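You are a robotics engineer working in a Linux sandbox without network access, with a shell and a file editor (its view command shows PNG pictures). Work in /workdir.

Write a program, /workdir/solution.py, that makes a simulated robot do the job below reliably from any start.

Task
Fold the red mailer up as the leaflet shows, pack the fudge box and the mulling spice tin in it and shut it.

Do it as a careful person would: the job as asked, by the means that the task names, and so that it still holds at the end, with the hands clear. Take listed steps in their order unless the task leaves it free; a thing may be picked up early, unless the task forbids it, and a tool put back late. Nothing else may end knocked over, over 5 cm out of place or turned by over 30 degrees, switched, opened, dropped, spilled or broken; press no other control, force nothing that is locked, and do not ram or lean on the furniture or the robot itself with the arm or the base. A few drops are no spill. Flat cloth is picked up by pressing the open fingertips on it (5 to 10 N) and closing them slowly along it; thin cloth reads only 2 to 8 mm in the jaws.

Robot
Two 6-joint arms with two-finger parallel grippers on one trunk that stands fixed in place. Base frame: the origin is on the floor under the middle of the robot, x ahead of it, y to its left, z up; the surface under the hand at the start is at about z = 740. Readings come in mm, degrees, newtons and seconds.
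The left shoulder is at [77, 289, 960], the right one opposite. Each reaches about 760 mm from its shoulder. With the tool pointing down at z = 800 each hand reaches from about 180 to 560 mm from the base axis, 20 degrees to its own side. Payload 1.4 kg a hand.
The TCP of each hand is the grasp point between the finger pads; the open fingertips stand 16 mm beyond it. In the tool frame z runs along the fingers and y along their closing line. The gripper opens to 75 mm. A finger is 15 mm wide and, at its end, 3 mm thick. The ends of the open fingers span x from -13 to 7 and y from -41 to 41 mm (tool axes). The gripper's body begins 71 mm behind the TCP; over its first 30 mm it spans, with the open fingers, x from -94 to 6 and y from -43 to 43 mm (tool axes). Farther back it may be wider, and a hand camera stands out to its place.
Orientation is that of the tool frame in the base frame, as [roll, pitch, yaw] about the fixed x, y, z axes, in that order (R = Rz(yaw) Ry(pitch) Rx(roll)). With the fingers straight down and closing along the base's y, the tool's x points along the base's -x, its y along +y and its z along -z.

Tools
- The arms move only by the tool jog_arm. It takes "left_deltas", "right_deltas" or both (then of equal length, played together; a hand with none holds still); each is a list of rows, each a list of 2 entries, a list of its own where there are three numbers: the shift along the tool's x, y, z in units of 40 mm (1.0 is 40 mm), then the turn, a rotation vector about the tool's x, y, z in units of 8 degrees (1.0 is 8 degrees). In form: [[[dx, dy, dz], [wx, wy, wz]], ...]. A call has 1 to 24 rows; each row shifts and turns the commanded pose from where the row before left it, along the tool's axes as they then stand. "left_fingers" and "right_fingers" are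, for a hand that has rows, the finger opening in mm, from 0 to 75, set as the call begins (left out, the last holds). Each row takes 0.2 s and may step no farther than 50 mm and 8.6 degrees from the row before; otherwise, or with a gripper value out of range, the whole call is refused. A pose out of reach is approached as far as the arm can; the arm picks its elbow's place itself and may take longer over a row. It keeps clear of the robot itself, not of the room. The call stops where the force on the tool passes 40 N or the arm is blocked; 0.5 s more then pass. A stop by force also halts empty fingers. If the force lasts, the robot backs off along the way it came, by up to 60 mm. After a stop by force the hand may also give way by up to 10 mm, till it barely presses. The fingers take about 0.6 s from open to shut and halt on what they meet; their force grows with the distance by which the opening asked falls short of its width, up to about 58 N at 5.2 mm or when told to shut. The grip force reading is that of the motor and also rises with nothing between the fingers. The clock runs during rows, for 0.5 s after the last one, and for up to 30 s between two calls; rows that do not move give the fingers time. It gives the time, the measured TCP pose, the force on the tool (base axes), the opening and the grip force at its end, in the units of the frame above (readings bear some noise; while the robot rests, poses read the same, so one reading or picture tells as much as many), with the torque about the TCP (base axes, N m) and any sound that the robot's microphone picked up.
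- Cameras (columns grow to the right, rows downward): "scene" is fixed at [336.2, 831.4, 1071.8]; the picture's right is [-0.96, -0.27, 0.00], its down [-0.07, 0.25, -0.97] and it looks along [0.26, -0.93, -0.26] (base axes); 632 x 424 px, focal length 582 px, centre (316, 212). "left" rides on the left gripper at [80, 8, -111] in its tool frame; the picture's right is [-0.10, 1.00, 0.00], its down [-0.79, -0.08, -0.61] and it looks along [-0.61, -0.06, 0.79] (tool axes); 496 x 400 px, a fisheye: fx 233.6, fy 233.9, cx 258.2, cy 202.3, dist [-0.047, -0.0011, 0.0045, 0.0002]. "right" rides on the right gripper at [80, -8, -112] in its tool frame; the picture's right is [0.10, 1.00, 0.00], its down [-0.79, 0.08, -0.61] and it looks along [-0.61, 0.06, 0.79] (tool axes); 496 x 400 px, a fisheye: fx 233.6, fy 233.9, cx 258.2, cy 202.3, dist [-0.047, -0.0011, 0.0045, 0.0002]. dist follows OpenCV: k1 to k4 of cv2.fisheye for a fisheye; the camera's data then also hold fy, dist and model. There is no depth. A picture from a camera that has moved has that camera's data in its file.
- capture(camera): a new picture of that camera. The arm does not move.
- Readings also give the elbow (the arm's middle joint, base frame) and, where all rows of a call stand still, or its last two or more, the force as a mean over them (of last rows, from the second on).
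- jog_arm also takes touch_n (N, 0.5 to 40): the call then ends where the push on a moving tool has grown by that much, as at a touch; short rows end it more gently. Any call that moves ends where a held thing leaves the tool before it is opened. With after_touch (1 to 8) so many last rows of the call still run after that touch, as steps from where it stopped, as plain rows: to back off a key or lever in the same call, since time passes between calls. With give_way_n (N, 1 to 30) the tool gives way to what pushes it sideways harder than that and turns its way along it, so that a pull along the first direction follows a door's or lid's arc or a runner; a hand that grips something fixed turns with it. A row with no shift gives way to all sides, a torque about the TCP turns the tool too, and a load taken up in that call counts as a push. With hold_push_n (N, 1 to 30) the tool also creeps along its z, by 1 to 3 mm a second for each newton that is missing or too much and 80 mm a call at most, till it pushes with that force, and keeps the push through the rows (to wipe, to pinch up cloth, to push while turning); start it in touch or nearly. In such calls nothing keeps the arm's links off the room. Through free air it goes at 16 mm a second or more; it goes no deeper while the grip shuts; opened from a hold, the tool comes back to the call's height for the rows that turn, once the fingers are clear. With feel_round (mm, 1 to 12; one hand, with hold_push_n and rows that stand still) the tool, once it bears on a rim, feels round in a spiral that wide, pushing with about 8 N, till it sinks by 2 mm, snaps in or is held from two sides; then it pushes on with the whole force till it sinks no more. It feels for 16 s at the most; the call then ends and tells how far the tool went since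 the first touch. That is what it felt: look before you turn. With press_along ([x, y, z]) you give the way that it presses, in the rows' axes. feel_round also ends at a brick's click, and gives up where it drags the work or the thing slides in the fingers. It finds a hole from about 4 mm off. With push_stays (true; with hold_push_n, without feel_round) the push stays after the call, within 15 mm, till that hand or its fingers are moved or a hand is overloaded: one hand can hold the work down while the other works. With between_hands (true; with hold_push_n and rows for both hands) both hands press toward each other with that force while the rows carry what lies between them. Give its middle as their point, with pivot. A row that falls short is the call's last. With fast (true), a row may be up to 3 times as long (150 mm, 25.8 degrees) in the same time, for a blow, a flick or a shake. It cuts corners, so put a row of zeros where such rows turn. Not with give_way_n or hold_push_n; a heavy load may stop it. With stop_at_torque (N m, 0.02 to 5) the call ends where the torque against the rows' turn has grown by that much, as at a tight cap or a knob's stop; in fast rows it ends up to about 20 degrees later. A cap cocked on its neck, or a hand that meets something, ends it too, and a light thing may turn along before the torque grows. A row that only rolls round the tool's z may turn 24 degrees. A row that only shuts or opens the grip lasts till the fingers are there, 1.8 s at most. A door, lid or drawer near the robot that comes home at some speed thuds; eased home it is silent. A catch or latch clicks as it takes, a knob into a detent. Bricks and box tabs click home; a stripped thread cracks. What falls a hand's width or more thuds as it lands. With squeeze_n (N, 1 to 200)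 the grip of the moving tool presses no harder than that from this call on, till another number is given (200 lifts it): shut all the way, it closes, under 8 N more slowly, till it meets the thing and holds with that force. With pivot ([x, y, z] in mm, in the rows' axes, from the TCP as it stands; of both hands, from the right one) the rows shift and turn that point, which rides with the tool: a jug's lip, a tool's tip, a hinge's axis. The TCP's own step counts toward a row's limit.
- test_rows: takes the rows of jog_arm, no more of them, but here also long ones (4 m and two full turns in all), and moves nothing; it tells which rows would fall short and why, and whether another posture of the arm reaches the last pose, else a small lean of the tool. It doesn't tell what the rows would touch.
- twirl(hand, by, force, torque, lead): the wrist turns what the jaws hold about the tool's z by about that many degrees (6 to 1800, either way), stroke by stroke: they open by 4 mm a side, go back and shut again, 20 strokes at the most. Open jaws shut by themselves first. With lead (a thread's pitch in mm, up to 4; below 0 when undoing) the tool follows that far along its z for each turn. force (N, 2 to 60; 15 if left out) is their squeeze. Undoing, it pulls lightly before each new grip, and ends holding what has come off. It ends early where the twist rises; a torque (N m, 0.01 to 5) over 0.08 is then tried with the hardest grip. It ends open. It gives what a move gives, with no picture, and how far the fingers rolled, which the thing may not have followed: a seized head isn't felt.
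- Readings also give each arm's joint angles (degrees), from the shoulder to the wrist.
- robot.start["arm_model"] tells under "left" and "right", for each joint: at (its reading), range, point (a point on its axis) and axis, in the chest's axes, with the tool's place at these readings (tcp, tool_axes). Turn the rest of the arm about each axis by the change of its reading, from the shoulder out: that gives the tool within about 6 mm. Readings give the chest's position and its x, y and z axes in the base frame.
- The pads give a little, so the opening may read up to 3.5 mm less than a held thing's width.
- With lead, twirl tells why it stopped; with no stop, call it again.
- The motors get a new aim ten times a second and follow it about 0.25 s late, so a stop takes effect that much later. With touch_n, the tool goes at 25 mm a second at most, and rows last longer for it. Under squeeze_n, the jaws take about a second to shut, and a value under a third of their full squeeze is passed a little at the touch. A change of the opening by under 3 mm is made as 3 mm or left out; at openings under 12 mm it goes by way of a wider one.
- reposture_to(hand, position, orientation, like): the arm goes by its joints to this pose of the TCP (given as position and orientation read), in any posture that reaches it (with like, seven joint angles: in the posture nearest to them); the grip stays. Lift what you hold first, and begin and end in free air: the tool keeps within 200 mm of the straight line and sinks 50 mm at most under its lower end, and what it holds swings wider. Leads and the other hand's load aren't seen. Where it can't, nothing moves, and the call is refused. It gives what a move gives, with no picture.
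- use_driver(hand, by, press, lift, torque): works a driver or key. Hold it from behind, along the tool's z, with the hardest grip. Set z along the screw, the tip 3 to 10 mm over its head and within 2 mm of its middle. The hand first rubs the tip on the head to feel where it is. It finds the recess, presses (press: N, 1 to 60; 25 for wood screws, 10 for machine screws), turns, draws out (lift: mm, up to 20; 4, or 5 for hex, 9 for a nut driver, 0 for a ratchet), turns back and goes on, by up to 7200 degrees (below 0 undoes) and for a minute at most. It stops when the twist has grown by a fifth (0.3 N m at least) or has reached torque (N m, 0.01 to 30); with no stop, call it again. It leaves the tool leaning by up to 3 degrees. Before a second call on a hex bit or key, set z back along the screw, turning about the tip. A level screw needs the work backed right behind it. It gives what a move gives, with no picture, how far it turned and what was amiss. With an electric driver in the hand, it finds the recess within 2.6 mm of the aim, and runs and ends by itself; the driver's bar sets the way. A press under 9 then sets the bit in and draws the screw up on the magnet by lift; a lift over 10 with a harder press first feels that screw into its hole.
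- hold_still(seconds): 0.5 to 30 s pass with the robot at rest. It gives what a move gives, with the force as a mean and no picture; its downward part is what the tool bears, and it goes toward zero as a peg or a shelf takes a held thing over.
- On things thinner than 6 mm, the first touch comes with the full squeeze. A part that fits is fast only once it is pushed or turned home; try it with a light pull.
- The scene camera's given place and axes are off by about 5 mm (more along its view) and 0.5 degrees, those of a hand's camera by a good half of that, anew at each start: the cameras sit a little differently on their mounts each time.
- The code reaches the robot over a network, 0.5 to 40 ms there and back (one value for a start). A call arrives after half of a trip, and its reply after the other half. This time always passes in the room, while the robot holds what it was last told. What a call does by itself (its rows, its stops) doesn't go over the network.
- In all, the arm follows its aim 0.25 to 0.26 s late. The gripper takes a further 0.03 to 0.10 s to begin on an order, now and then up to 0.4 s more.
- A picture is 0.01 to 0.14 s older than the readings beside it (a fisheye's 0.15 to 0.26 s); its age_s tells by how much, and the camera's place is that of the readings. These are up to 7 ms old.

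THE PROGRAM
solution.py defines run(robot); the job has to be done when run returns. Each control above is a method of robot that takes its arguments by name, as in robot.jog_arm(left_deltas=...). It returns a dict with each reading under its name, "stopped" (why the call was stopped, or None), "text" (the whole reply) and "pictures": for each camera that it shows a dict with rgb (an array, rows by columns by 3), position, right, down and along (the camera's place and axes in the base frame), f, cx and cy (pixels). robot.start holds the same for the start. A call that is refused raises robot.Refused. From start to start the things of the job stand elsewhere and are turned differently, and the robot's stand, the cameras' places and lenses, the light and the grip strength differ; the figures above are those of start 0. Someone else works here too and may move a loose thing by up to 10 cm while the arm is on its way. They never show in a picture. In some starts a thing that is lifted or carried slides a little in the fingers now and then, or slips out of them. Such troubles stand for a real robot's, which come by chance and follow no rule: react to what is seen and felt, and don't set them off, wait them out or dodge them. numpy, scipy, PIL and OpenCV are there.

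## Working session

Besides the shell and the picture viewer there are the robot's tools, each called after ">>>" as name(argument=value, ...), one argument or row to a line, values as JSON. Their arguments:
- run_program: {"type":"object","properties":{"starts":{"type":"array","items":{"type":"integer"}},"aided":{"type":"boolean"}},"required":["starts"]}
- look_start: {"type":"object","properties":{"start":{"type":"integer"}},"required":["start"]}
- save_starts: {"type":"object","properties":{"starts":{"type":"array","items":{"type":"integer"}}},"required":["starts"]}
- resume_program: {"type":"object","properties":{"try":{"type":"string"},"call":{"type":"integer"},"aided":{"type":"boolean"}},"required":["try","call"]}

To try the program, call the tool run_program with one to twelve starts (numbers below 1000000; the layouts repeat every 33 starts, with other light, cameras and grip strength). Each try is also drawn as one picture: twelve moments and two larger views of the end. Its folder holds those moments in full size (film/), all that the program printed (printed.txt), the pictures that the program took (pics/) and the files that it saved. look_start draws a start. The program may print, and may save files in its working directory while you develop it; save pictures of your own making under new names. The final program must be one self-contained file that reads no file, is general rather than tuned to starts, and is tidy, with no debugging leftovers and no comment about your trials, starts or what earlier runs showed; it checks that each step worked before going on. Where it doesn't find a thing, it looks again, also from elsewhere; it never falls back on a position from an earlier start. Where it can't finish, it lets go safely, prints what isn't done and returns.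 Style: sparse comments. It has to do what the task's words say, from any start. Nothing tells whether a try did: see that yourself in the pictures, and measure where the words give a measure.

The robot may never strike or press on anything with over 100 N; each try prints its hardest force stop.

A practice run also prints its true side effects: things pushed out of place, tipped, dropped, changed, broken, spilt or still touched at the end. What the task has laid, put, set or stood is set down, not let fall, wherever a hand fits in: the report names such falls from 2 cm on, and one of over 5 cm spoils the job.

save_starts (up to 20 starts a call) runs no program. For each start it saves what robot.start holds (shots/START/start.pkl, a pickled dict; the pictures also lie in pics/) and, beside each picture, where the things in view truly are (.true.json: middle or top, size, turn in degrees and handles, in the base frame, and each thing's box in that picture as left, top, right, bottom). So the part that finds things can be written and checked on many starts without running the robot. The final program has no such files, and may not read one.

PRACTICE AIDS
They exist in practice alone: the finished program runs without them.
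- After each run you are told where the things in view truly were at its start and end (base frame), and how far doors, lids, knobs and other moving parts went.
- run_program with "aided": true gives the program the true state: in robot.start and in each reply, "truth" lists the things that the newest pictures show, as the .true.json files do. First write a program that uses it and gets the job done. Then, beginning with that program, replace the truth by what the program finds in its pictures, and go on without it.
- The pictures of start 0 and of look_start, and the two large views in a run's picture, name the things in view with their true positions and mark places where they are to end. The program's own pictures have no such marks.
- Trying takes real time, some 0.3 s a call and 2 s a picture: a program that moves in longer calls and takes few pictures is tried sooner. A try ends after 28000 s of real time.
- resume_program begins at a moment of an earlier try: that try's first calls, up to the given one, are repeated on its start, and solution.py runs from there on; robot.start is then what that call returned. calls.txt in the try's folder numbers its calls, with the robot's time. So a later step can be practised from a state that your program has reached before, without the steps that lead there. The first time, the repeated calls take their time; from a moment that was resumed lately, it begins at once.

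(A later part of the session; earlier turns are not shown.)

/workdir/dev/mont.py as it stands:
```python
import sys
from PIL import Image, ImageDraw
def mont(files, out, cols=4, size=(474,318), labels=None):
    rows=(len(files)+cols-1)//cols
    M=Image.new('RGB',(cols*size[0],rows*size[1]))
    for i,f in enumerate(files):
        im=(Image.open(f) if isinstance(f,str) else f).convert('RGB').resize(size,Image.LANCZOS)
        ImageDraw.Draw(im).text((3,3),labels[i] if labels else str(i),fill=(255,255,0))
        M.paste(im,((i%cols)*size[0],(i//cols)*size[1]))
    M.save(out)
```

View /workdir/dev/a.png

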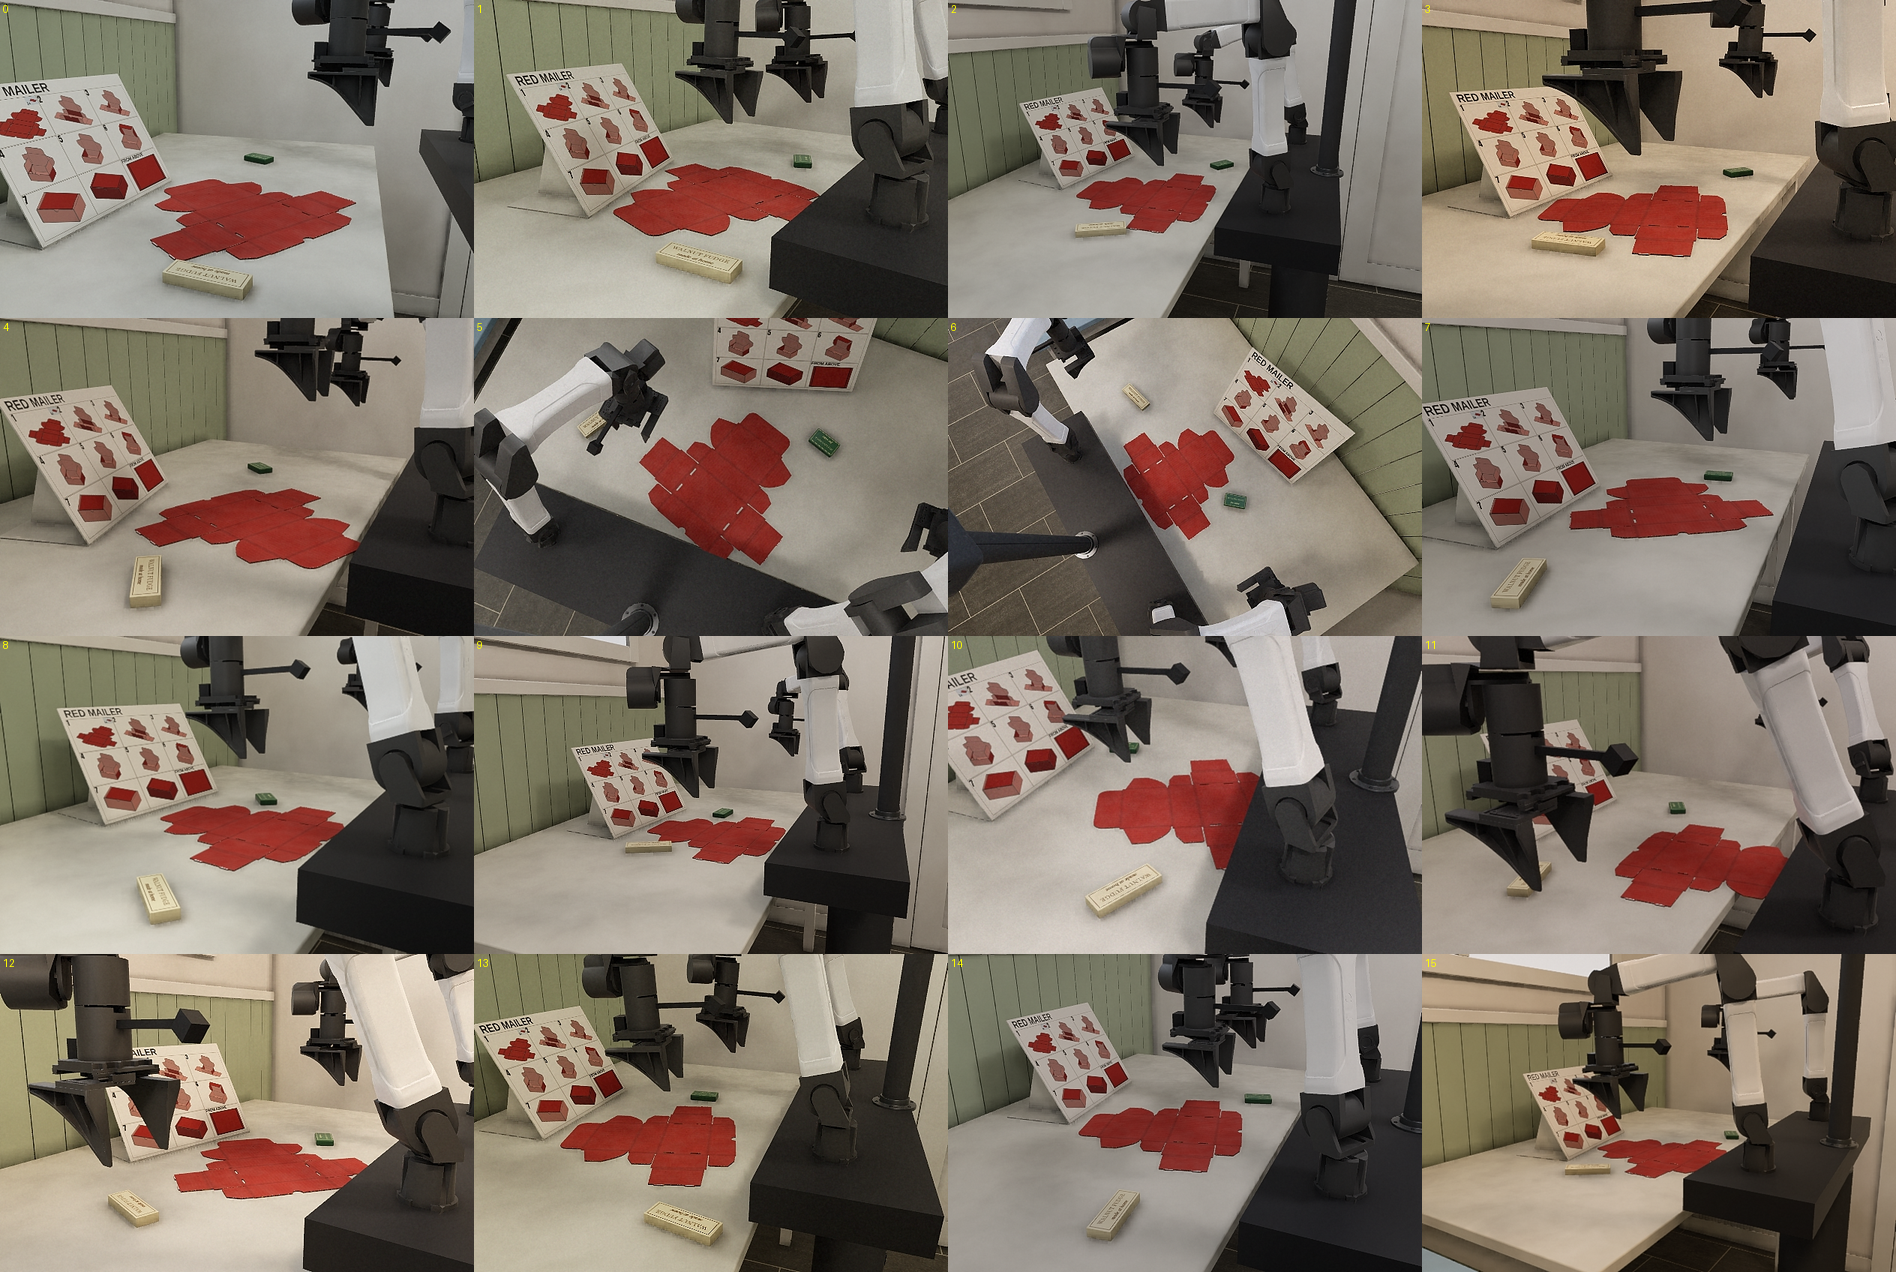

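```bash
cd /workdir; python3 -c "
import sys; sys.path.insert(0,'dev')
from mont import mont
mont([f'shots/{i}/pics/000_scene.png' for i in range(16,33)],'dev/a.png',cols=5,size=(380,255),labels=[str(i) for i in range(16,33)])
import json,pickle
names={}
for i in range(33):
    d={}
    for c in ['left','right','scene']:
        for t in json.load(open(f'shots/{i}/pics/000_{c}.true.json'))['things']: d[t['name']]=t
    s=pickle.load(open(f'shots/{i}/start.pkl','rb'))
    for n in d: names.setdefault(n,i)
    print(i,[(d[n]['centre'][:2],d[n]['yaw']) for n in ['red mailer','fudge box','mulling spice tin'] if n in d], s['pictures']['scene']['position'], s['left_position'], s['right_position'])
print(names)
import numpy as np
seen=set()
for i in range(33):
    d={}
    for c in ['left','right','scene']:
        for t in json.load(open(f'shots/{i}/pics/000_{c}.true.json'))['things']: d[t['name']]=t
    m=d['red mailer']; a=np.radians(m['yaw']); R=np.array([[np.cos(a),-np.sin(a),0],[np.sin(a),np.cos(a),0],[0,0,1]])
    for n,t in d.items():
        if 'pivot' in t and n not in seen:
            seen.add(n)
            f=lambda p:np.round(R.T@(np.array(p)-m['centre']),0)
            print(i,n,'c',f(t['centre']),'piv',f(t['pivot']),'ax',np.round(R.T@t['axis'],1),[f(h) for h in t.get('handles',[])],t['shut_open'])
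"
```

```text
0 [([498.0, 41.0], -127.0), ([527.0, 300.0], -6.0), ([609.0, -400.0], 157.0)] [ 336.2  831.4 1071.8] [313.7, 115.9, 975.8] [263.6, -459.9, 986.6]
1 [([428.0, 37.0], -15.0), ([311.0, 364.0], -174.0), ([390.0, -237.0], -66.0)] [  -7.6  810.3 1065.3] [333.1, 211.1, 952.0] [319.8, -100.4, 953.0]
2 [([394.0, 55.0], -88.0), ([485.0, 322.0], 28.0), ([320.0, -296.0], -126.0)] [ -24.9 1213.7 1248.5] [246.4, 482.4, 1021.4] [308.0, -129.0, 952.0]
3 [([446.0, 32.0], -70.0), ([530.0, 288.0], 11.0), ([420.0, -378.0], 51.0)] [  55.1  868.2 1052.7] [263.5, 466.0, 990.5] [295.8, -154.6, 1007.4]
4 [([490.0, 75.0], 66.0), ([467.0, 414.0], 127.0), ([602.0, -286.0], -37.0)] [  80.6  859.1 1071.2] [291.6, 161.9, 1024.0] [355.7, -485.8, 951.3]
5 [([306.0, -35.0], -109.0), ([405.0, 353.0], -28.0), ([578.0, -286.0], 71.0)] [ 135.5 -103.5 1820.2] [352.6, 180.7, 952.5] [323.8, -532.7, 953.3]
6 [([288.0, 59.0], -86.0), ([373.0, 435.0], -78.0), ([477.0, -138.0], -43.0)] [ 235.5 -162.6 1816.5] [209.7, 511.0, 983.1] [298.6, -401.7, 949.5]
7 [([457.0, -36.0], -147.0), ([559.0, 350.0], -71.0), ([435.0, -352.0], 8.0)] [ 112.2  823.4 1096.4] [309.8, 122.1, 974.0] [256.7, -475.0, 982.8]
8 [([389.0, 14.0], -95.0), ([399.0, 395.0], 141.0), ([526.0, -218.0], -51.0)] [  -8.2  842.  1053.3] [345.9, 189.4, 952.8] [279.7, -438.8, 982.6]
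9 [([363.0, -49.0], -92.0), ([559.0, 157.0], 28.0), ([495.0, -272.0], 85.0)] [ -12.8 1161.1 1142. ] [280.8, 435.2, 993.3] [298.7, -556.0, 952.7]
10 [([248.0, -20.0], -66.0), ([334.0, 311.0], 59.0), ([588.0, -215.0], 12.0)] [  81.5  758.7 1227.7] [357.8, 174.4, 953.1] [333.9, -520.1, 952.8]
11 [([434.0, -18.0], 97.0), ([654.0, 241.0], 110.0), ([601.0, -340.0], 121.0)] [  41.8  843.9 1148.7] [340.9, 506.6, 954.6] [313.5, -540.9, 953.9]
12 [([420.0, 40.0], -130.0), ([536.0, 361.0], -18.0), ([438.0, -259.0], 118.0)] [ -44.6  860.  1079.5] [304.4, 551.1, 953.1] [318.1, -100.8, 952.6]
13 [([406.0, 78.0], -74.0), ([277.0, 409.0], -10.0), ([468.0, -221.0], 7.0)] [  52.5  917.4 1147.1] [348.9, 273.2, 951.0] [324.8, -78.5, 951.3]
14 [([438.0, -72.0], -73.0), ([408.0, 343.0], -82.0), ([352.0, -353.0], 19.0)] [  41.1  864.9 1161.9] [303.4, 130.0, 952.9] [327.4, -221.2, 952.6]
15 [([435.0, -56.0], -91.0), ([579.0, 220.0], 36.0), ([390.0, -390.0], 119.0)] [-205.3 1136.9 1126.4] [285.6, 432.0, 984.3] [281.2, -180.7, 1008.1]
16 [([288.0, 16.0], -71.0), ([371.0, 303.0], 10.0), ([404.0, -293.0], -68.0)] [ 434.3 1196.7 1300.4] [302.9, 138.8, 991.8] [319.6, -99.0, 952.0]
17 [([406.0, -27.0], -52.0), ([382.0, 317.0], 80.0), ([506.0, -385.0], 130.0)] [ 184.9  835.2 1148.8] [310.7, 119.1, 980.0] [249.7, -475.0, 1016.3]
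18 [([416.0, 15.0], 114.0), ([670.0, 291.0], 177.0), ([621.0, -313.0], -75.0)] [ 365.6  942.  1061.1] [263.1, 465.7, 986.7] [328.8, -521.1, 953.3]
19 [([333.0, 66.0], -84.0), ([272.0, 343.0], -165.0), ([518.0, -111.0], -170.0)] [-203.2 1050.8 1428. ] [373.4, 281.3, 951.7] [294.6, -411.5, 975.9]
20 [([409.0, 15.0], -121.0), ([673.0, 166.0], 125.0), ([547.0, -276.0], -19.0)] [ -96.   800.4 1110.3] [332.9, 515.2, 952.8] [258.9, -468.6, 994.6]
21 [([329.0, 63.0], -110.0), ([459.0, 344.0], 77.0), ([395.0, -332.0], 81.0)] [ 247.5  944.  1082. ] [245.1, 486.0, 975.8] [257.7, -94.0, 1000.8]
22 [([369.0, 4.0], -116.0), ([386.0, 382.0], -163.0), ([512.0, -288.0], 61.0)] [ -89.   729.9 1153.2] [304.4, 137.0, 986.9] [271.9, -453.7, 1012.0]
23 [([452.0, 82.0], 20.0), ([376.0, 424.0], 151.0), ([334.0, -154.0], 39.0)] [   7.2  870.7 1264.9] [311.9, 240.4, 952.0] [268.7, -42.1, 952.1]
24 [([369.0, 59.0], -117.0), ([632.0, 348.0], 104.0), ([447.0, -246.0], -109.0)] [  21.5 -616.7 1250.3] [297.7, 557.0, 953.6] [261.6, -75.6, 1002.1]
25 [([390.0, -30.0], -142.0), ([333.0, 250.0], 141.0), ([439.0, -365.0], 174.0)] [  59.1 1179.6 1108.1] [258.2, 85.4, 1001.0] [354.3, -172.7, 952.5]
26 [([417.0, -93.0], -55.0), ([417.0, 361.0], 21.0), ([474.0, -400.0], -73.0)] [  44.2 -817.9 1064.1] [357.7, 483.7, 952.7] [293.0, -157.0, 1020.9]
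27 [([426.0, -223.0], -36.0), ([364.0, 112.0], 7.0), ([390.0, -452.0], 145.0)] [ 183.2  604.  1125.4] [270.6, -32.0, 955.1] [199.6, -623.5, 954.2]
28 [([391.0, -90.0], -112.0), ([663.0, 187.0], 164.0), ([544.0, -413.0], -134.0)] [-213.1 1354.8 1599.1] [290.5, 417.9, 977.6] [275.7, -575.3, 953.9]
29 [([555.0, 67.0], 75.0), ([550.0, 338.0], 58.0), ([697.0, -209.0], 116.0)] [-144.2  748.1 1167. ] [300.8, 554.6, 954.6] [350.9, -492.4, 952.9]
30 [([363.0, -114.0], 26.0), ([442.0, 259.0], 31.0), ([499.0, -446.0], -73.0)] [ 198.2   48.8 1791.2] [324.4, 75.1, 953.8] [263.1, -588.1, 953.9]
31 [([451.0, 15.0], 84.0), ([370.0, 386.0], 123.0), ([321.0, -358.0], -80.0)] [ 119.9 1189.9 1383.1] [337.5, 202.8, 952.4] [309.8, -122.8, 952.9]
32 [([363.0, -140.0], -94.0), ([520.0, 217.0], -169.0), ([510.0, -356.0], 50.0)] [  38.4 1149.7 1245.4] [297.6, 406.0, 976.3] [215.6, -513.3, 982.3]
{'red mailer': 0, 'fudge box': 0, 'red mailer inside': 0, 'mulling spice tin': 0, 'red mailer front wall': 0, 'red mailer right front ear': 0, 'red mailer left front ear': 0, 'red mailer right outer wall': 0, 'red mailer right wall top': 0, 'red mailer right inner wall': 0, 'red mailer left outer wall': 0, 'red mailer left wall top': 0, 'red mailer back wall': 0, 'red mailer right back ear': 0, 'red mailer left inner wall': 0, 'red mailer left back ear': 0, 'red mailer left lid wing': 1, 'red mailer lid': 1, 'red mailer tuck flap': 1, 'red mailer right lid wing': 1}
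0 red mailer front wall c [ -0. -88.   0.] piv [ -0. -56.   0.] ax [-1. -0.  0.] [] [90.0, 0.0]
0 red mailer right front ear c [115. -86.   0.] piv [ 90. -88.   0.] ax [ 0. -1.  0.] [array([135., -82.,   0.])] [90.0, 0.0]
0 red mailer left front ear c [-114.  -87.    0.] piv [-89. -90.   0.] ax [-0.  1.  0.] [array([-134.,  -83.,    0.])] [90.0, 0.0]
0 red mailer right outer wall c [125.   0.   0.] piv [94.  0.  0.] ax [ 0. -1.  0.] [] [90.0, 0.0]
0 red mailer right wall top c [160.   0.   0.] piv [156.   0.   0.] ax [ 0. -1.  0.] [] [90.0, 0.0]
0 red mailer right inner wall c [194.   1.   0.] piv [164.   1.   0.] ax [ 0. -1.  0.] [array([217.,   1.,   0.])] [90.0, 0.0]
0 red mailer left outer wall c [-125.   -0.    0.] piv [-94.  -0.   0.] ax [-0.  1.  0.] [] [90.0, 0.0]
0 red mailer left wall top c [-159.   -1.    0.] piv [-156.   -1.    0.] ax [-0.  1.  0.] [] [90.0, 0.0]
0 red mailer back wall c [-0. 89.  0.] piv [ 0. 56.  0.] ax [1. 0. 0.] [] [90.0, 0.0]
0 red mailer right back ear c [114.  87.   0.] piv [90. 89.  0.] ax [ 0. -1.  0.] [array([134.,  83.,   0.])] [90.0, 0.0]
0 red mailer left inner wall c [-194.   -1.    0.] piv [-163.   -1.    0.] ax [-0.  1.  0.] [array([-217.,   -1.,    0.])] [90.0, 0.0]
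0 red mailer left back ear c [-115.   86.    0.] piv [-90.  88.   0.] ax [-0.  1.  0.] [array([-135.,   82.,    0.])] [90.0, 0.0]
1 red mailer left lid wing c [-104.  175.    0.] piv [-81. 173.   0.] ax [0. 1. 0.] [array([-127.,  187.,    0.])] [90.0, 0.0]
1 red mailer lid c [  1. 174.   0.] piv [  1. 119.   0.] ax [ 1. -0.  0.] [] [90.0, 0.0]
1 red mailer tuck flap c [  1. 257.   0.] piv [  2. 229.   0.] ax [ 1. -0.  0.] [array([  1., 277.,   0.])] [90.0, 0.0]
1 red mailer right lid wing c [106. 175.   0.] piv [ 83. 172.   0.] ax [-0. -1.  0.] [array([129., 186.,   0.])] [90.0, 0.0]
```

View /workdir/dev/a.png

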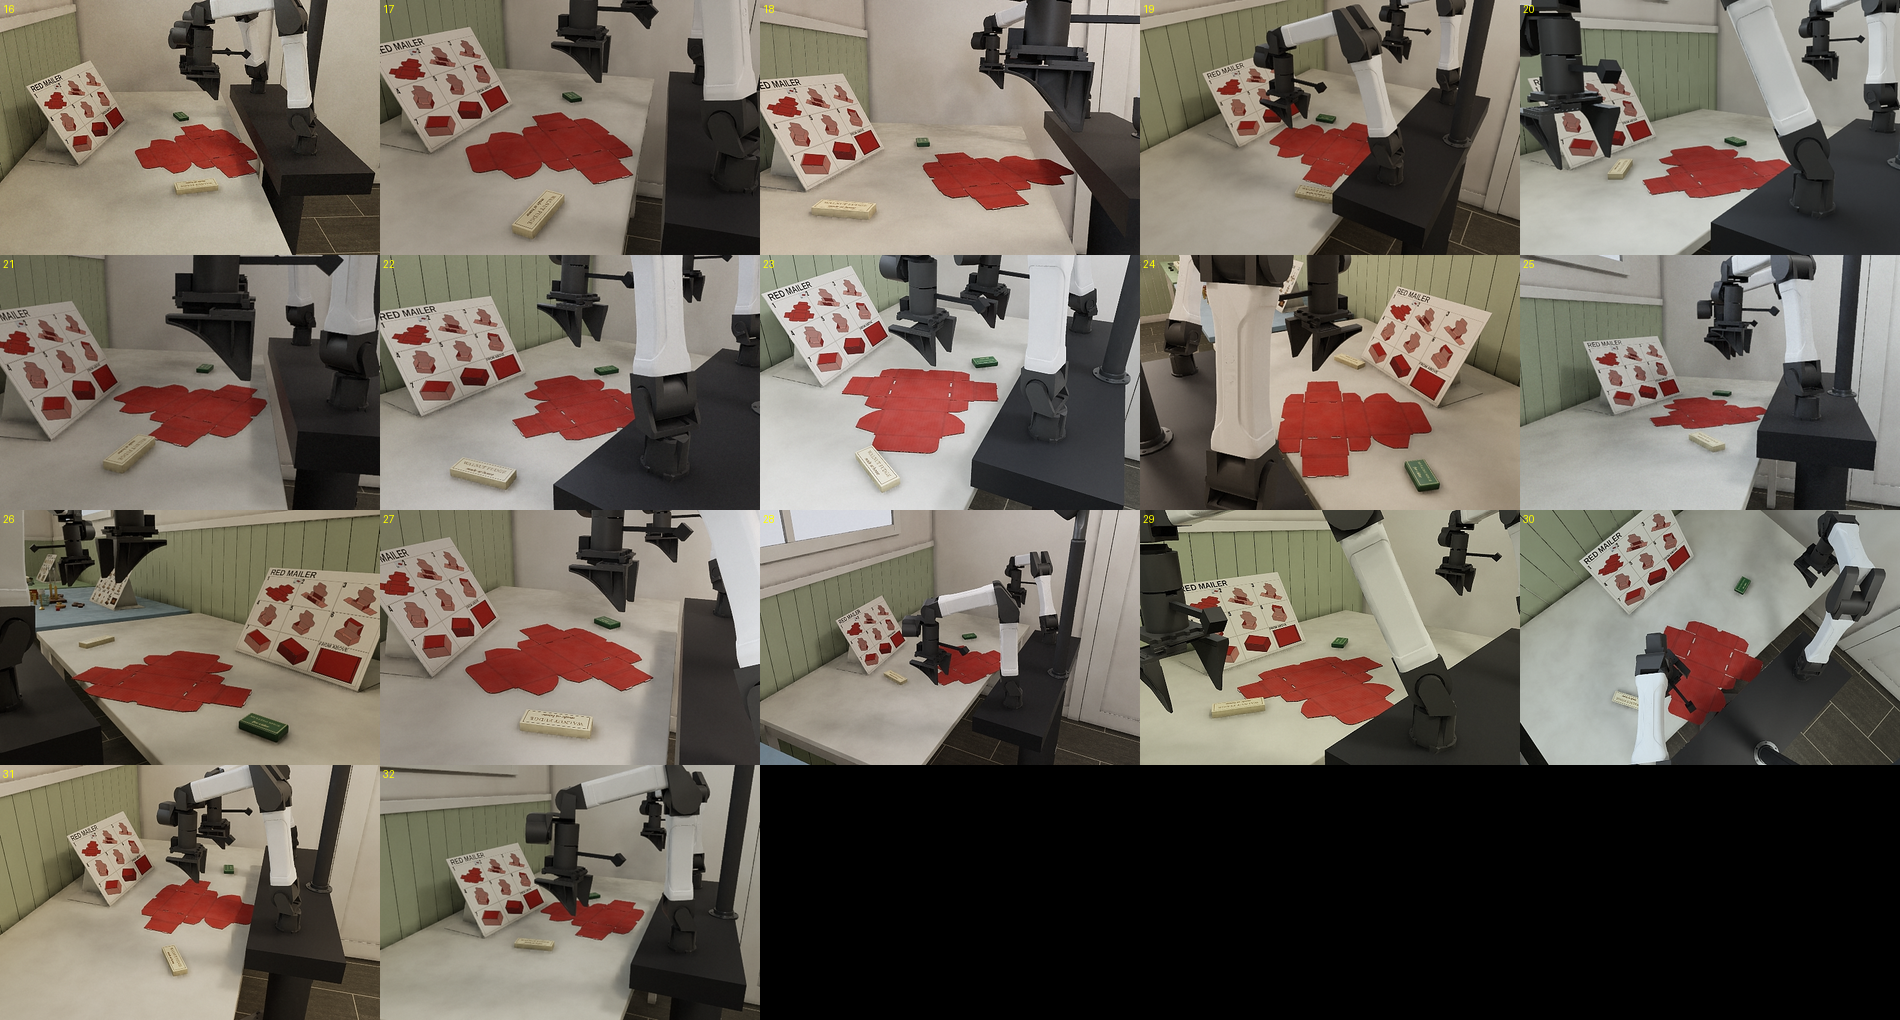

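```bash
cd /workdir; cat > solution.py <<'E'
import numpy as np, os, json
from scipy.spatial.transform import Rotation as Rot
def pose(r,h):
    return np.array(r[h+'_position']), Rot.from_euler('xyz',r[h+'_orientation'],degrees=True)
def run(robot):
    print(os.getcwd(), os.listdir('.'))
    print([m for m in dir(robot) if not m.startswith('_')])
    r=robot.start
    print(r.keys()); print(json.dumps(r.get('truth'))[:600])
    def show(r,tag):
        print(tag,r['time'],r['left_position'],r['left_orientation'],r['left_wrist_force'],r['right_position'],r['right_orientation'],r['stopped'],list(r['pictures']), len(r.get('truth',[])))
    Z=[[0,0,0],[0,0,0]]
    for i in range(3):
        r=robot.jog_arm(left_deltas=[Z]); show(r,'zero')
    print(r['text']); print(r.keys())
    for i in range(3):
        r=robot.jog_arm(left_deltas=[[[0,-1,0],[0,0,0]]]*2); show(r,'y-80')
    for i in range(5):
        r=robot.jog_arm(left_deltas=[[[0,0,.05],[0,0,0]]]); show(r,'z-2')
    for i in range(8):
        r=robot.jog_arm(left_deltas=[[[0,0,-.05],[0,0,0]]]); show(r,'z+2')
    for i in range(5):
        r=robot.jog_arm(left_deltas=[[[-.05,0,0],[0,0,0]]]); show(r,'x+2')
    for i in range(8):
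        r=robot.jog_arm(left_deltas=[[[.05,0,0],[0,0,0]]]); show(r,'x-2')
    for i in range(5):
        r=robot.jog_arm(left_deltas=[[[0,.05,0],[0,0,0]]]); show(r,'y+2')
    for i in range(8):
        r=robot.jog_arm(left_deltas=[[[0,-.05,0],[0,0,0]]]); show(r,'y-2')
    r=robot.jog_arm(left_deltas=[[[-1,0,0],[0,0,0]]]*3,right_deltas=[[[-1,0,0],[0,0,0]]]*3); show(r,'x+120')
    for c in ['left','right','scene']:
        r=robot.capture(camera=c); print(r.keys(), r['text'][:300])
    print(robot.test_rows(left_deltas=[[[-10,0,0],[0,0,0]]])['text'])
    r=robot.hold_still(seconds=1); print(r['text'])
E
```

```text
(no output)
```

>>> run_program(
  starts=[2],
  aided=true,
)

```text
start 2: the program ran to its end; ended at 36 s after 51 calls; force stops 0; side effects: none; picture: runs/003_start2/film.png
truly, at the start (base frame, mm): red mailer middle [394.0, 55.0, 741.0], turned -88.0 degrees; fudge box middle [485.0, 322.0, 749.0], turned 28.0 degrees; red mailer inside top [398.0, 55.0, 743.0], turned -88.0 degrees; mulling spice tin middle [320.0, -296.0, 749.0], turned -126.0 degrees; red mailer right front ear middle [312.0, -63.0, 741.0], turned to -0.0 degrees (shut 90.0, open 0.0); red mailer right inner wall middle [402.0, -139.0, 741.0], turned to 0.0 degrees (shut 90.0, open 0.0); red mailer right wall top middle [401.0, -105.0, 741.0], turned to 0.0 degrees (shut 90.0, open 0.0); red mailer right outer wall middle [399.0, -70.0, 741.0], turned to -0.0 degrees (shut 90.0, open 0.0); red mailer front wall middle [306.0, 51.0, 741.0], turned to 0.0 degrees (shut 90.0, open 0.0); red mailer right back ear middle [485.0, -56.0, 741.0], turned to 0.0 degrees (shut 90.0, open 0.0); red mailer back wall middle [482.0, 59.0, 741.0], turned to -0.0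 degrees (shut 90.0, open 0.0); red mailer right lid wing middle [573.0, -43.0, 741.0], turned to 0.0 degrees (shut 90.0, open 0.0); red mailer left front ear middle [303.0, 166.0, 741.0], turned to -0.0 degrees (shut 90.0, open 0.0); red mailer left outer wall middle [389.0, 180.0, 741.0], turned to -0.0 degrees (shut 90.0, open 0.0); red mailer lid middle [568.0, 62.0, 741.0], turned to -0.0 degrees (shut 90.0, open 0.0); red mailer left inner wall middle [386.0, 249.0, 741.0], turned to 0.0 degrees (shut 90.0, open 0.0)
truly, at the end (base frame, mm): red mailer middle [394.0, 55.0, 741.0], turned -88.0 degrees; fudge box middle [485.0, 322.0, 749.0], turned 28.0 degrees; red mailer inside top [398.0, 55.0, 743.0], turned -88.0 degrees; mulling spice tin middle [320.0, -296.0, 749.0], turned -126.0 degrees; red mailer right inner wall middle [402.0, -139.0, 741.0], turned to 0.0 degrees (shut 90.0, open 0.0); red mailer right wall top middle [401.0, -105.0, 741.0], turned to 0.0 degrees (shut 90.0, open 0.0); red mailer right outer wall middle [399.0, -70.0, 741.0], turned to -0.0 degrees (shut 90.0, open 0.0); red mailer right back ear middle [485.0, -56.0, 741.0], turned to 0.0 degrees (shut 90.0, open 0.0); red mailer right front ear middle [312.0, -63.0, 741.0], turned to -0.0 degrees (shut 90.0, open 0.0); red mailer right lid wing middle [573.0, -43.0, 741.0], turned to 0.0 degrees (shut 90.0, open 0.0); red mailer left inner wall middle [386.0, 249.0, 741.0], turned to 0.0 degrees (shut 90.0, open 0.0); red mailer left wall top middle [388.0, 215.0, 741.0], turned to 0.0 degrees (shut 90.0, open 0.0); red mailer back wall middle [482.0, 59.0, 741.0], turned to -0.0 degrees (shut 90.0, open 0.0); red mailer left outer wall middle [389.0, 180.0, 741.0], turned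 to -0.0 degrees (shut 90.0, open 0.0); red mailer left front ear middle [303.0, 166.0, 741.0], turned to -0.0 degrees (shut 90.0, open 0.0); red mailer front wall middle [306.0, 51.0, 741.0], turned to 0.0 degrees (shut 90.0, open 0.0)
truly, parts that move: red mailer right front ear turns from 90 (shut) to 0 (open) degrees: -0 at the start, -0 to -0 on the way, -0 at the end; red mailer right inner wall turns from 90 (shut) to 0 (open) degrees: 0 at the start, 0 to 0 on the way, 0 at the end; red mailer right wall top turns from 90 (shut) to 0 (open) degrees: 0 at the start, 0 to 0 on the way, 0 at the end; red mailer right outer wall turns from 90 (shut) to 0 (open) degrees: -0 at the start, -0 to -0 on the way, -0 at the end; red mailer front wall turns from 90 (shut) to 0 (open) degrees: 0 at the start, 0 to 0 on the way, 0 at the end; red mailer right back ear turns from 90 (shut) to 0 (open) degrees: 0 at the start, 0 to 0 on the way, 0 at the end; red mailer back wall turns from 90 (shut) to 0 (open) degrees: -0 at the start, -0 to -0 on the way, -0 at the end; red mailer right lid wing turns from 90 (shut) to 0 (open) degrees: 0 at the start, 0 to 0 on the way, 0 at the end
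26.5 [243.3, 246.2, 1023.2] [179.4, 0.3, -179.8] [-0.1, -0.8, 0.6] [308.0, -129.1, 952.0] [179.4, 0.1, -179.9] None [] 16
y+2 27.2 [243.5, 249.0, 1023.1] [179.4, 0.3, -179.9] [0.0, -0.3, 0.4] [308.0, -129.1, 952.0] [179.4, 0.1, -179.9] None [] 16
y-2 27.9 [243.0, 248.0, 1023.1] [179.4, 0.2, -180.0] [0.3, 0.1, 0.2] [308.0, -129.1, 952.0] [179.4, 0.1, -179.9] None [] 16
y-2 28.7 [242.7, 247.0, 1023.0] [179.4, 0.2, -179.9] [0.1, 0.2, 0.2] [308.0, -129.1, 952.0] [179.4, 0.1, -179.9] None [] 16
y-2 29.4 [241.9, 244.5, 1023.0] [179.4, 0.2, -180.0] [0.6, 0.5, 0.9] [308.0, -129.1, 952.0] [179.4, 0.1, -179.9] None [] 16
y-2 30.1 [242.1, 243.8, 1022.8] [179.4, 0.2, -180.0] [-0.1, 0.3, 0.6] [308.0, -129.1, 952.0] [179.4, 0.1, -179.9] None [] 16
y-2 30.8 [241.6, 241.6, 1022.8] [179.5, 0.3, -180.0] [0.7, 0.9, 0.6] [308.0, -129.1, 952.0] [179.4, 0.1, -179.9] None [] 16
y-2 31.5 [241.0, 239.8, 1022.9] [179.5, 0.3, -180.0] [0.2, 0.7, 0.3] [308.0, -129.1, 952.0] [179.4, 0.1, -179.9] None [] 16
y-2 32.2 [240.7, 237.9, 1022.7] [179.5, 0.3, -180.0] [-0.3, -0.2, 0.0] [308.0, -129.1, 952.0] [179.4, 0.1, -179.9] None [] 16
y-2 33.0 [240.3, 236.4, 1022.6] [179.5, 0.3, -180.0] [-0.5, 0.2, 0.1] [308.0, -129.1, 952.0] [179.4, 0.1, -179.9] None [] 16
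x+120 34.1 [358.2, 235.4, 1022.1] [179.4, 0.5, -179.9] [-1.6, -0.3, -1.8] [426.9, -128.1, 954.8] [179.3, 0.5, 179.9] None [] 16
dict_keys(['stopped', 'text', 'taken', 'truth', 'pictures']) taken
dict_keys(['stopped', 'text', 'taken', 'truth', 'pictures']) taken
dict_keys(['stopped', 'text', 'taken', 'truth', 'pictures']) taken
left hand would fall short: row 1 (row 1: joint 4 at its end (1 is at the shoulder); short by 399.0 mm and 0.0 degrees; no clear posture reaches the last pose from here)
time: 35.7
left_position: [358.7, 235.4, 1022.5]
left_orientation: [179.4, 0.6, -179.9]
left_wrist_force: [-1.8, -1.0, -0.4]
left_mean force: [-1.13, -0.04, -0.84]
left_torque: [-0.03, 0.01, 0.03]
left_width: 75.1
left_grip_force: 0.0
left_joint angles: [11.0, 17.5, 0.0, 74.5, 87.5, 90.7, 11.1]
left_elbow: [157.8, 281.0, 1211.9]
right_position: [428.0, -127.7, 955.1]
right_orientation: [179.2, 0.7, 179.9]
right_wrist_force: [-1.9, 0.1, 0.0]
right_mean force: [-1.83, -0.53, -0.92]
right_torque: [-0.01, -0.04, -0.02]
right_width: 75.1
right_grip_force: 0.2
right_joint angles: [22.5, 40.9, 0.0, 54.6, 83.6, 89.6, 22.6]
right_elbow: [237.7, -225.8, 1160.1]
chest position: [0.0, 0.1, 960.2]
chest axes: [[1.0, 0.0, 0.0], [0.0, 1.0, 0.0], [0.0, 0.0, 1.0]]
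```

```bash
cd /workdir; ls -R runs/003_start2 | head -40; cut -c1-200 runs/003_start2/printed.txt | head -72; head -5 runs/003_start2/calls.txt
```

```text
runs/003_start2:
calls.txt
film
film.png
pics
printed.txt
solution.py

runs/003_start2/film:
00_0s.png
01_6s.png
02_6s.png
03_11s.png
04_16s.png
05_21s.png
06_21s.png
07_26s.png
08_31s.png
09_34s.png
10_34s.png
11_36s.png

runs/003_start2/pics:
000_left.json
000_left.png
000_right.json
000_right.png
000_scene.json
000_scene.png
053_left.json
053_left.png
054_right.json
054_right.png
055_scene.json
055_scene.png
/workdir/runs/003_start2 ['.link', 'solution.py', 'printed.txt', 'pics']
['Refused', 'start']
dict_keys(['stopped', 'text', 'time', 'left_position', 'left_orientation', 'left_wrist_force', 'left_torque', 'left_width', 'left_grip_force', 'left_joint angles', 'left_elbow', 'right_position', 'rig
[{"name": "red mailer", "centre": [394.0, 55.0, 741.0], "size": [186.0, 113.0, 3.0], "yaw": -88.0, "tilt": 0, "foot_top_z": [740.0, 743.0]}, {"name": "fudge box", "centre": [485.0, 322.0, 749.0], "siz
zero 0.7 [246.5, 482.4, 1021.4] [178.8, 0.2, -179.9] [0.0, 0.2, 0.1] [308.1, -129.1, 952.0] [179.4, 0.1, -179.9] None [] 16
zero 1.4 [246.5, 482.4, 1021.4] [178.8, 0.2, -179.9] [-0.3, -0.2, -0.2] [308.1, -129.1, 952.0] [179.4, 0.1, -179.9] None [] 16
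zero 2.2 [246.5, 482.4, 1021.4] [178.8, 0.2, -179.9] [-0.8, 0.5, 0.0] [308.1, -129.1, 952.0] [179.4, 0.1, -179.9] None [] 16
time: 2.2
left_position: [246.5, 482.4, 1021.4]
left_orientation: [178.8, 0.2, -179.9]
left_wrist_force: [-0.8, 0.5, 0.0]
left_mean force: [0.18, -0.28, -0.06]
left_torque: [0.04, -0.03, 0.03]
left_width: 75.1
left_grip_force: 0.1
left_joint angles: [-37.9, 4.5, 0.0, 90.4, 84.1, 90.8, -37.9]
left_elbow: [92.2, 324.9, 1222.8]
right_position: [308.1, -129.1, 952.0]
right_orientation: [179.4, 0.1, -179.9]
right_wrist_force: [0.0, -0.7, 0.2]
right_mean force: [-0.18, -0.47, 0.42]
right_torque: [-0.03, 0.0, -0.01]
right_width: 75.1
right_grip_force: 0.1
right_joint angles: [30.1, 14.4, 0.0, 94.7, 70.5, 89.5, 30.1]
right_elbow: [134.0, -257.0, 1216.0]
left joints allow a turn about the tool's z of: [80.0, -170.0]
chest position: [0.0, 0.1, 960.2]
chest axes: [[1.0, 0.0, 0.0], [0.0, 1.0, 0.0], [0.0, 0.0, 1.0]]
dict_keys(['stopped', 'text', 'time', 'left_position', 'left_orientation', 'left_wrist_force', 'left_mean force', 'left_torque', 'left_width', 'left_grip_force', 'left_joint angles', 'left_elbow', 'ri
y-80 3.1 [247.5, 403.8, 1021.2] [179.1, 0.4, -180.0] [1.9, 0.2, 1.2] [308.2, -129.3, 952.0] [179.4, 0.1, 180.0] None [] 16
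y-80 4.0 [248.8, 322.8, 1018.5] [179.4, 0.3, 180.0] [0.4, 0.8, 0.7] [308.1, -129.1, 952.0] [179.4, 0.1, -179.9] None [] 16
y-80 4.9 [243.8, 243.3, 1015.8] [179.5, -0.2, 180.0] [-0.8, 0.6, -2.0] [308.1, -129.1, 952.0] [179.4, 0.1, -179.9] None [] 16
z-2 5.7 [244.5, 242.6, 1015.5] [179.5, 0.0, -180.0] [-0.2, 0.3, -0.6] [308.1, -129.1, 952.0] [179.4, 0.1, -179.9] None [] 16
z-2 6.4 [246.6, 242.1, 1014.4] [179.6, 0.5, 180.0] [-0.2, 0.0, 0.8] [308.1, -129.1, 952.0] [179.4, 0.1, -179.9] None [] 16
z-2 7.1 [246.7, 241.9, 1013.2] [179.6, 0.5, 180.0] [0.2, -0.4, 0.2] [308.1, -129.1, 952.0] [179.4, 0.1, -179.9] None [] 16
z-2 7.8 [246.7, 241.7, 1010.6] [179.6, 0.4, 180.0] [0.0, 0.3, -0.4] [308.1, -129.1, 952.0] [179.4, 0.1, -179.9] None [] 16
z-2 8.5 [246.3, 241.8, 1008.4] [179.5, 0.3, -179.9] [0.6, 0.3, 1.0] [308.1, -129.1, 952.0] [179.4, 0.1, -179.9] None [] 16
z+2 9.2 [246.0, 242.0, 1008.5] [179.5, 0.2, -179.9] [-1.0, 0.2, -0.6] [308.0, -129.1, 952.0] [179.4, 0.1, -179.9] None [] 16
z+2 10.0 [245.1, 242.0, 1009.0] [179.4, 0.0, -179.9] [-0.8, -0.3, -0.8] [308.1, -129.1, 952.0] [179.4, 0.1, -179.9] None [] 16
z+2 10.7 [245.5, 242.2, 1010.8] [179.5, 0.1, -179.9] [-1.0, 0.5, -0.4] [308.0, -129.1, 952.0] [179.4, 0.1, -179.9] None [] 16
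z+2 11.4 [246.3, 241.8, 1013.0] [179.5, 0.2, -180.0] [-0.1, 0.4, -0.6] [308.0, -129.1, 952.0] [179.4, 0.1, -179.9] None [] 16
z+2 12.1 [245.8, 242.0, 1014.5] [179.5, 0.2, -180.0] [-0.8, 1.1, -0.1] [308.0, -129.1, 952.0] [179.4, 0.1, -179.9] None [] 16
z+2 12.8 [245.3, 241.8, 1017.2] [179.5, 0.1, -179.9] [-0.4, 0.1, -0.4] [308.0, -129.1, 952.0] [179.4, 0.1, -179.9] None [] 16
z+2 13.6 [246.1, 241.7, 1019.2] [179.5, 0.2, -179.9] [-0.3, -0.1, -1.1] [308.0, -129.1, 952.0] [179.4, 0.1, -179.9] None [] 16
z+2 14.3 [246.1, 241.8, 1021.5] [179.5, 0.2, -179.9] [-1.0, 0.1, -0.3] [308.0, -129.1, 952.0] [179.4, 0.1, -179.9] None [] 16
x+2 15.0 [247.7, 241.3, 1021.4] [179.5, 0.2, -179.9] [-0.7, 0.3, -0.2] [308.0, -129.1, 952.0] [179.4, 0.1, -179.9] None [] 16
x+2 15.7 [249.1, 241.2, 1021.3] [179.5, 0.1, -179.9] [-0.7, 0.7, -0.5] [308.0, -129.1, 952.0] [179.4, 0.1, -179.9] None [] 16
x+2 16.4 [250.8, 241.2, 1021.5] [179.4, 0.0, -179.8] [-1.2, 0.5, -1.1] [308.0, -129.1, 952.0] [179.4, 0.1, -179.9] None [] 16
x+2 17.1 [252.5, 241.1, 1021.5] [179.4, 0.0, -179.7] [-1.5, 0.0, -0.6] [308.0, -129.1, 952.0] [179.4, 0.1, -179.9] None [] 16
x+2 17.9 [254.8, 240.7, 1022.1] [179.4, 0.1, -179.7] [-0.5, -0.2, -0.8] [308.0, -129.1, 952.0] [179.4, 0.1, -179.9] None [] 16
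x-2 18.6 [254.5, 240.6, 1022.2] [179.4, 0.1, -179.8] [0.2, -0.5, -0.4] [308.0, -129.1, 952.0] [179.4, 0.1, -179.9] None [] 16
x-2 19.3 [254.3, 240.3, 1022.5] [179.4, 0.1, -179.9] [1.8, 1.1, -1.6] [308.0, -129.1, 952.0] [179.4, 0.1, -179.9] None [] 16
x-2 20.0 [253.9, 240.8, 1022.7] [179.5, 0.3, -179.8] [1.4, -0.6, 1.5] [308.0, -129.1, 952.0] [179.4, 0.1, -179.9] None [] 16
x-2 20.8 [252.2, 240.2, 1022.4] [179.5, 0.2, -180.0] [0.8, -0.2, 0.9] [308.0, -129.1, 952.0] [179.4, 0.1, -179.9] None [] 16
x-2 21.5 [249.8, 240.7, 1022.2] [179.5, 0.2, -180.0] [0.8, 0.0, 0.7] [308.0, -129.1, 952.0] [179.4, 0.1, -179.9] None [] 16
x-2 22.2 [247.5, 240.8, 1022.0] [179.5, 0.2, -180.0] [1.1, 0.1, 0.0] [308.0, -129.1, 952.0] [179.4, 0.1, -179.9] None [] 16
x-2 22.9 [245.6, 241.0, 1022.1] [179.5, 0.2, -180.0] [0.9, 0.5, -0.6] [308.0, -129.1, 952.0] [179.4, 0.1, -179.9] None [] 16
x-2 23.6 [244.0, 241.1, 1022.5] [179.5, 0.2, -180.0] [1.2, 0.1, -0.6] [308.0, -129.1, 952.0] [179.4, 0.1, -179.9] None [] 16
y+2 24.3 [243.8, 242.1, 1022.4] [179.5, 0.2, -179.9] [1.2, 0.1, 0.7] [308.0, -129.1, 952.0] [179.4, 0.1, -179.9] None [] 16
y+2 25.1 [243.8, 242.7, 1022.6] [179.4, 0.2, -179.9] [0.9, -0.5, 0.9] [308.0, -129.1, 952.0] [179.4, 0.1, -179.9] None [] 16
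y+2 25.8 [243.6, 244.9, 1022.5] [179.4, 0.2, -179.8] [1.0, 0.1, 0.8] [308.0, -129.1, 952.0] [179.4, 0.1, -179.9] None [] 16
y+2 26.5 [243.3, 246.2, 1023.2] [179.4, 0.3, -179.8] [-0.1, -0.8, 0.6] [308.0, -129.1, 952.0] [179.4, 0.1, -179.9] None [] 16
y+2 27.2 [243.5, 249.0, 1023.1] [179.4, 0.3, -179.9] [0.0, -0.3, 0.4] [308.0, -129.1, 952.0] [179.4, 0.1, -179.9] None [] 16
y-2 27.9 [243.0, 248.0, 1023.1] [179.4, 0.2, -180.0] [0.3, 0.1, 0.2] [308.0, -129.1, 952.0] [179.4, 0.1, -179.9] None [] 16
y-2 28.7 [242.7, 247.0, 1023.0] [179.4, 0.2, -179.9] [0.1, 0.2, 0.2] [308.0, -129.1, 952.0] [179.4, 0.1, -179.9] None [] 16
y-2 29.4 [241.9, 244.5, 1023.0] [179.4, 0.2, -180.0] [0.6, 0.5, 0.9] [308.0, -129.1, 952.0] [179.4, 0.1, -179.9] None [] 16
y-2 30.1 [242.1, 243.8, 1022.8] [179.4, 0.2, -180.0] [-0.1, 0.3, 0.6] [308.0, -129.1, 952.0] [179.4, 0.1, -179.9] None [] 16
y-2 30.8 [241.6, 241.6, 1022.8] [179.5, 0.3, -180.0] [0.7, 0.9, 0.6] [308.0, -129.1, 952.0] [179.4, 0.1, -179.9] None [] 16
y-2 31.5 [241.0, 239.8, 1022.9] [179.5, 0.3, -180.0] [0.2, 0.7, 0.3] [308.0, -129.1, 952.0] [179.4, 0.1, -179.9] None [] 16
y-2 32.2 [240.7, 237.9, 1022.7] [179.5, 0.3, -180.0] [-0.3, -0.2, 0.0] [308.0, -129.1, 952.0] [179.4, 0.1, -179.9] None [] 16
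y-2 33.0 [240.3, 236.4, 1022.6] [179.5, 0.3, -180.0] [-0.5, 0.2, 0.1] [308.0, -129.1, 952.0] [179.4, 0.1, -179.9] None [] 16
1 0.7 s jog_arm
2 1.4 s jog_arm
3 2.2 s jog_arm
4 3.1 s jog_arm
5 4.0 s jog_arm
```

```bash
cd /workdir; cat > dev/lib.py <<'E'
import numpy as np, os, json, pickle, cv2
from scipy.spatial.transform import Rotation as Rot, Slerp
np.set_printoptions(precision=1, suppress=True, linewidth=200)
H=('left','right')
def unit(v):
    v=np.asarray(v,float); return v/np.linalg.norm(v)
def T(p,R=np.eye(3)):
    M=np.eye(4); M[:3,:3]=R; M[:3,3]=p; return M
def rot(axis,deg):
    a={'x':(1,0,0),'y':(0,1,0),'z':(0,0,1)}[axis] if isinstance(axis,str) else axis
    return Rot.from_rotvec(unit(a)*np.radians(deg)).as_matrix()
def frame(z,x):
    z=unit(z); x=unit(np.asarray(x,float)-np.dot(x,z)*z); return np.column_stack([x,np.cross(z,x),z])
DOWN=frame((0,0,-1),(-1,0,0))
def read(r,h):
    return T(r[h+'_position'],Rot.from_euler('xyz',r[h+'_orientation'],degrees=True).as_matrix())
def tip(p,R,off=(0,0,16)):
    return T(np.asarray(p,float)-R@np.asarray(off,float),R)
def rv(R): return np.degrees(Rot.from_matrix(R).as_rotvec())
def blend(A,B,t):
    return T(A[:3,3]+(B[:3,3]-A[:3,3])*t, A[:3,:3]@Rot.from_rotvec(np.radians(rv(A[:3,:3].T@B[:3,:3]))*t).as_matrix())
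class Bot:
    def __init__(s,robot,cmd=None):
        s.robot=robot; s.r=robot.start; s.cmd=cmd or {h:read(s.r,h) for h in H}; s.log=[]; s.n=0
    def at(s,h): return read(s.r,h)
    def move(s,left=None,right=None,step=30,turn=8,lf=None,rf=None,wait=0,**kw):
        way={h:(w if isinstance(w,list) else [w]) for h,w in zip(H,(left,right)) if w is not None}
        for h,f in zip(H,(lf,rf)):
            if f is not None and h not in way: way[h]=[s.cmd[h]]
        n=max(len(w) for w in way.values())
        for h in way: way[h]=[s.cmd[h]]+way[h]+[way[h][-1]]*(n-len(way[h]))
        poses={h:[] for h in way}
        for i in range(n):
            k=max(max(np.linalg.norm(w[i+1][:3,3]-w[i][:3,3])/step, np.linalg.norm(rv(w[i][:3,:3].T@w[i+1][:3,:3]))/turn) for w in way.values())
            k=max(1,int(np.ceil(k-1e-6)))
            for h,w in way.items(): poses[h]+=[blend(w[i],w[i+1],(j+1)/k) for j in range(k)]
        for h in poses: poses[h]+=[poses[h][-1]]*wait
        N=len(next(iter(poses.values())))
        for a in range(0,N,24):
            args=dict(kw)
            for h in poses:
                rows=[]; P=s.cmd[h]
                for Q in poses[h][a:a+24]:
                    rows.append([(P[:3,:3].T@(Q[:3,3]-P[:3,3])/40).tolist(),(rv(P[:3,:3].T@Q[:3,:3])/8).tolist()]); P=Q
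                args[h+'_deltas']=rows; s.cmd[h]=P
            if lf is not None: args['left_fingers']=lf
            if rf is not None: args['right_fingers']=rf
            s.r=s.robot.jog_arm(**args); s.n+=1
            extra=[l for l in s.r['text'].split('\n') if not l.startswith(('time','left_','right_','chest')) and 'joints allow' not in l]
            if extra: print('   !',extra)
            if s.r['stopped']:
                print('   STOP',s.r['stopped'])
                for h in poses: s.cmd[h]=s.at(h)
                break
        return s.r
    def snap(s,cam,tag=None):
        r=s.robot.capture(camera=cam); s.n+=1; s.truth=r.get('truth'); p=r['pictures'][cam]
        s.log.append(dict(cam=cam,tag=tag,pic=p,r={k:v for k,v in s.r.items() if k not in('pictures','truth')},truth=s.truth,cmd={h:s.cmd[h].copy() for h in H}))
        if tag: cv2.imwrite(f'{tag}_{cam}.png',p['rgb'][:,:,::-1])
        return p
    def save(s): pickle.dump(s.log,open('log.pkl','wb'))
    def things(s,r=None): return {t['name'].replace('red mailer ',''):t for t in (r or s.r).get('truth',[])}
    def show(s,tag,hs=H):
        o=f'[{s.n}] {tag:10s}'
        for h in hs:
            A=s.at(h); o+=f" {h[0]}: tip{(A@[0,0,16,1])[:3]} err{A[:3,3]-s.cmd[h][:3,3]} F{np.array(s.r[h+'_wrist_force'])} w{s.r[h+'_width']}"
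        th=s.things()
        o+=' | '+' '.join(f"{''.join(w[0] for w in n.split())}={t['now']:.0f}" for n,t in sorted(th.items()) if abs(t.get('now',0))>0.6)
        if 'red mailer' in th: o+=f" | {th['red mailer']['centre']} {th['red mailer']['yaw']} t{th['red mailer']['tilt']}"
        print(o)
E
cat > dev/mk.sh <<'E'
#!/bin/bash
cd /workdir; cat dev/lib.py "$@" > solution.py
E
chmod +x dev/mk.sh
cat > dev/e1.py <<'E'
def run(robot):
    b=Bot(robot); th=b.things(); c=np.array(th['red mailer']['centre'])
    b.move(left=T([300,330,950],DOWN),right=T([300,-300,950],DOWN))
    for i,(p,R) in enumerate([([c[0]+60,c[1],930],DOWN),([c[0]+180,c[1],930],rot('y',-15)@DOWN),([c[0],c[1]+100,860],DOWN),([c[0],c[1]-100,860],DOWN),([c[0]-60,c[1],860],DOWN),([c[0]+80,c[1],860],DOWN),([c[0]+200,c[1]+40,880],rot('y',-10)@DOWN),([c[0]+100,c[1],1050],rot('y',-20)@DOWN)]):
        b.move(left=T(p,R),wait=2); b.show('l%d'%i); b.snap('left','b%d'%i)
    b.move(left=T([330,330,900],DOWN),wait=2)
    for i,(yaw,w) in enumerate([(0,75),(0,0),(90,75),(90,0),(45,0),(-45,0)]):
        b.move(left=T([330,330,900],rot('z',yaw)@DOWN),lf=w,wait=4); b.snap('scene','g%d'%i); b.show('g')
    b.snap('left','closed')
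    b.save()
E
dev/mk.sh dev/e1.py
```

```text
(no output)
```

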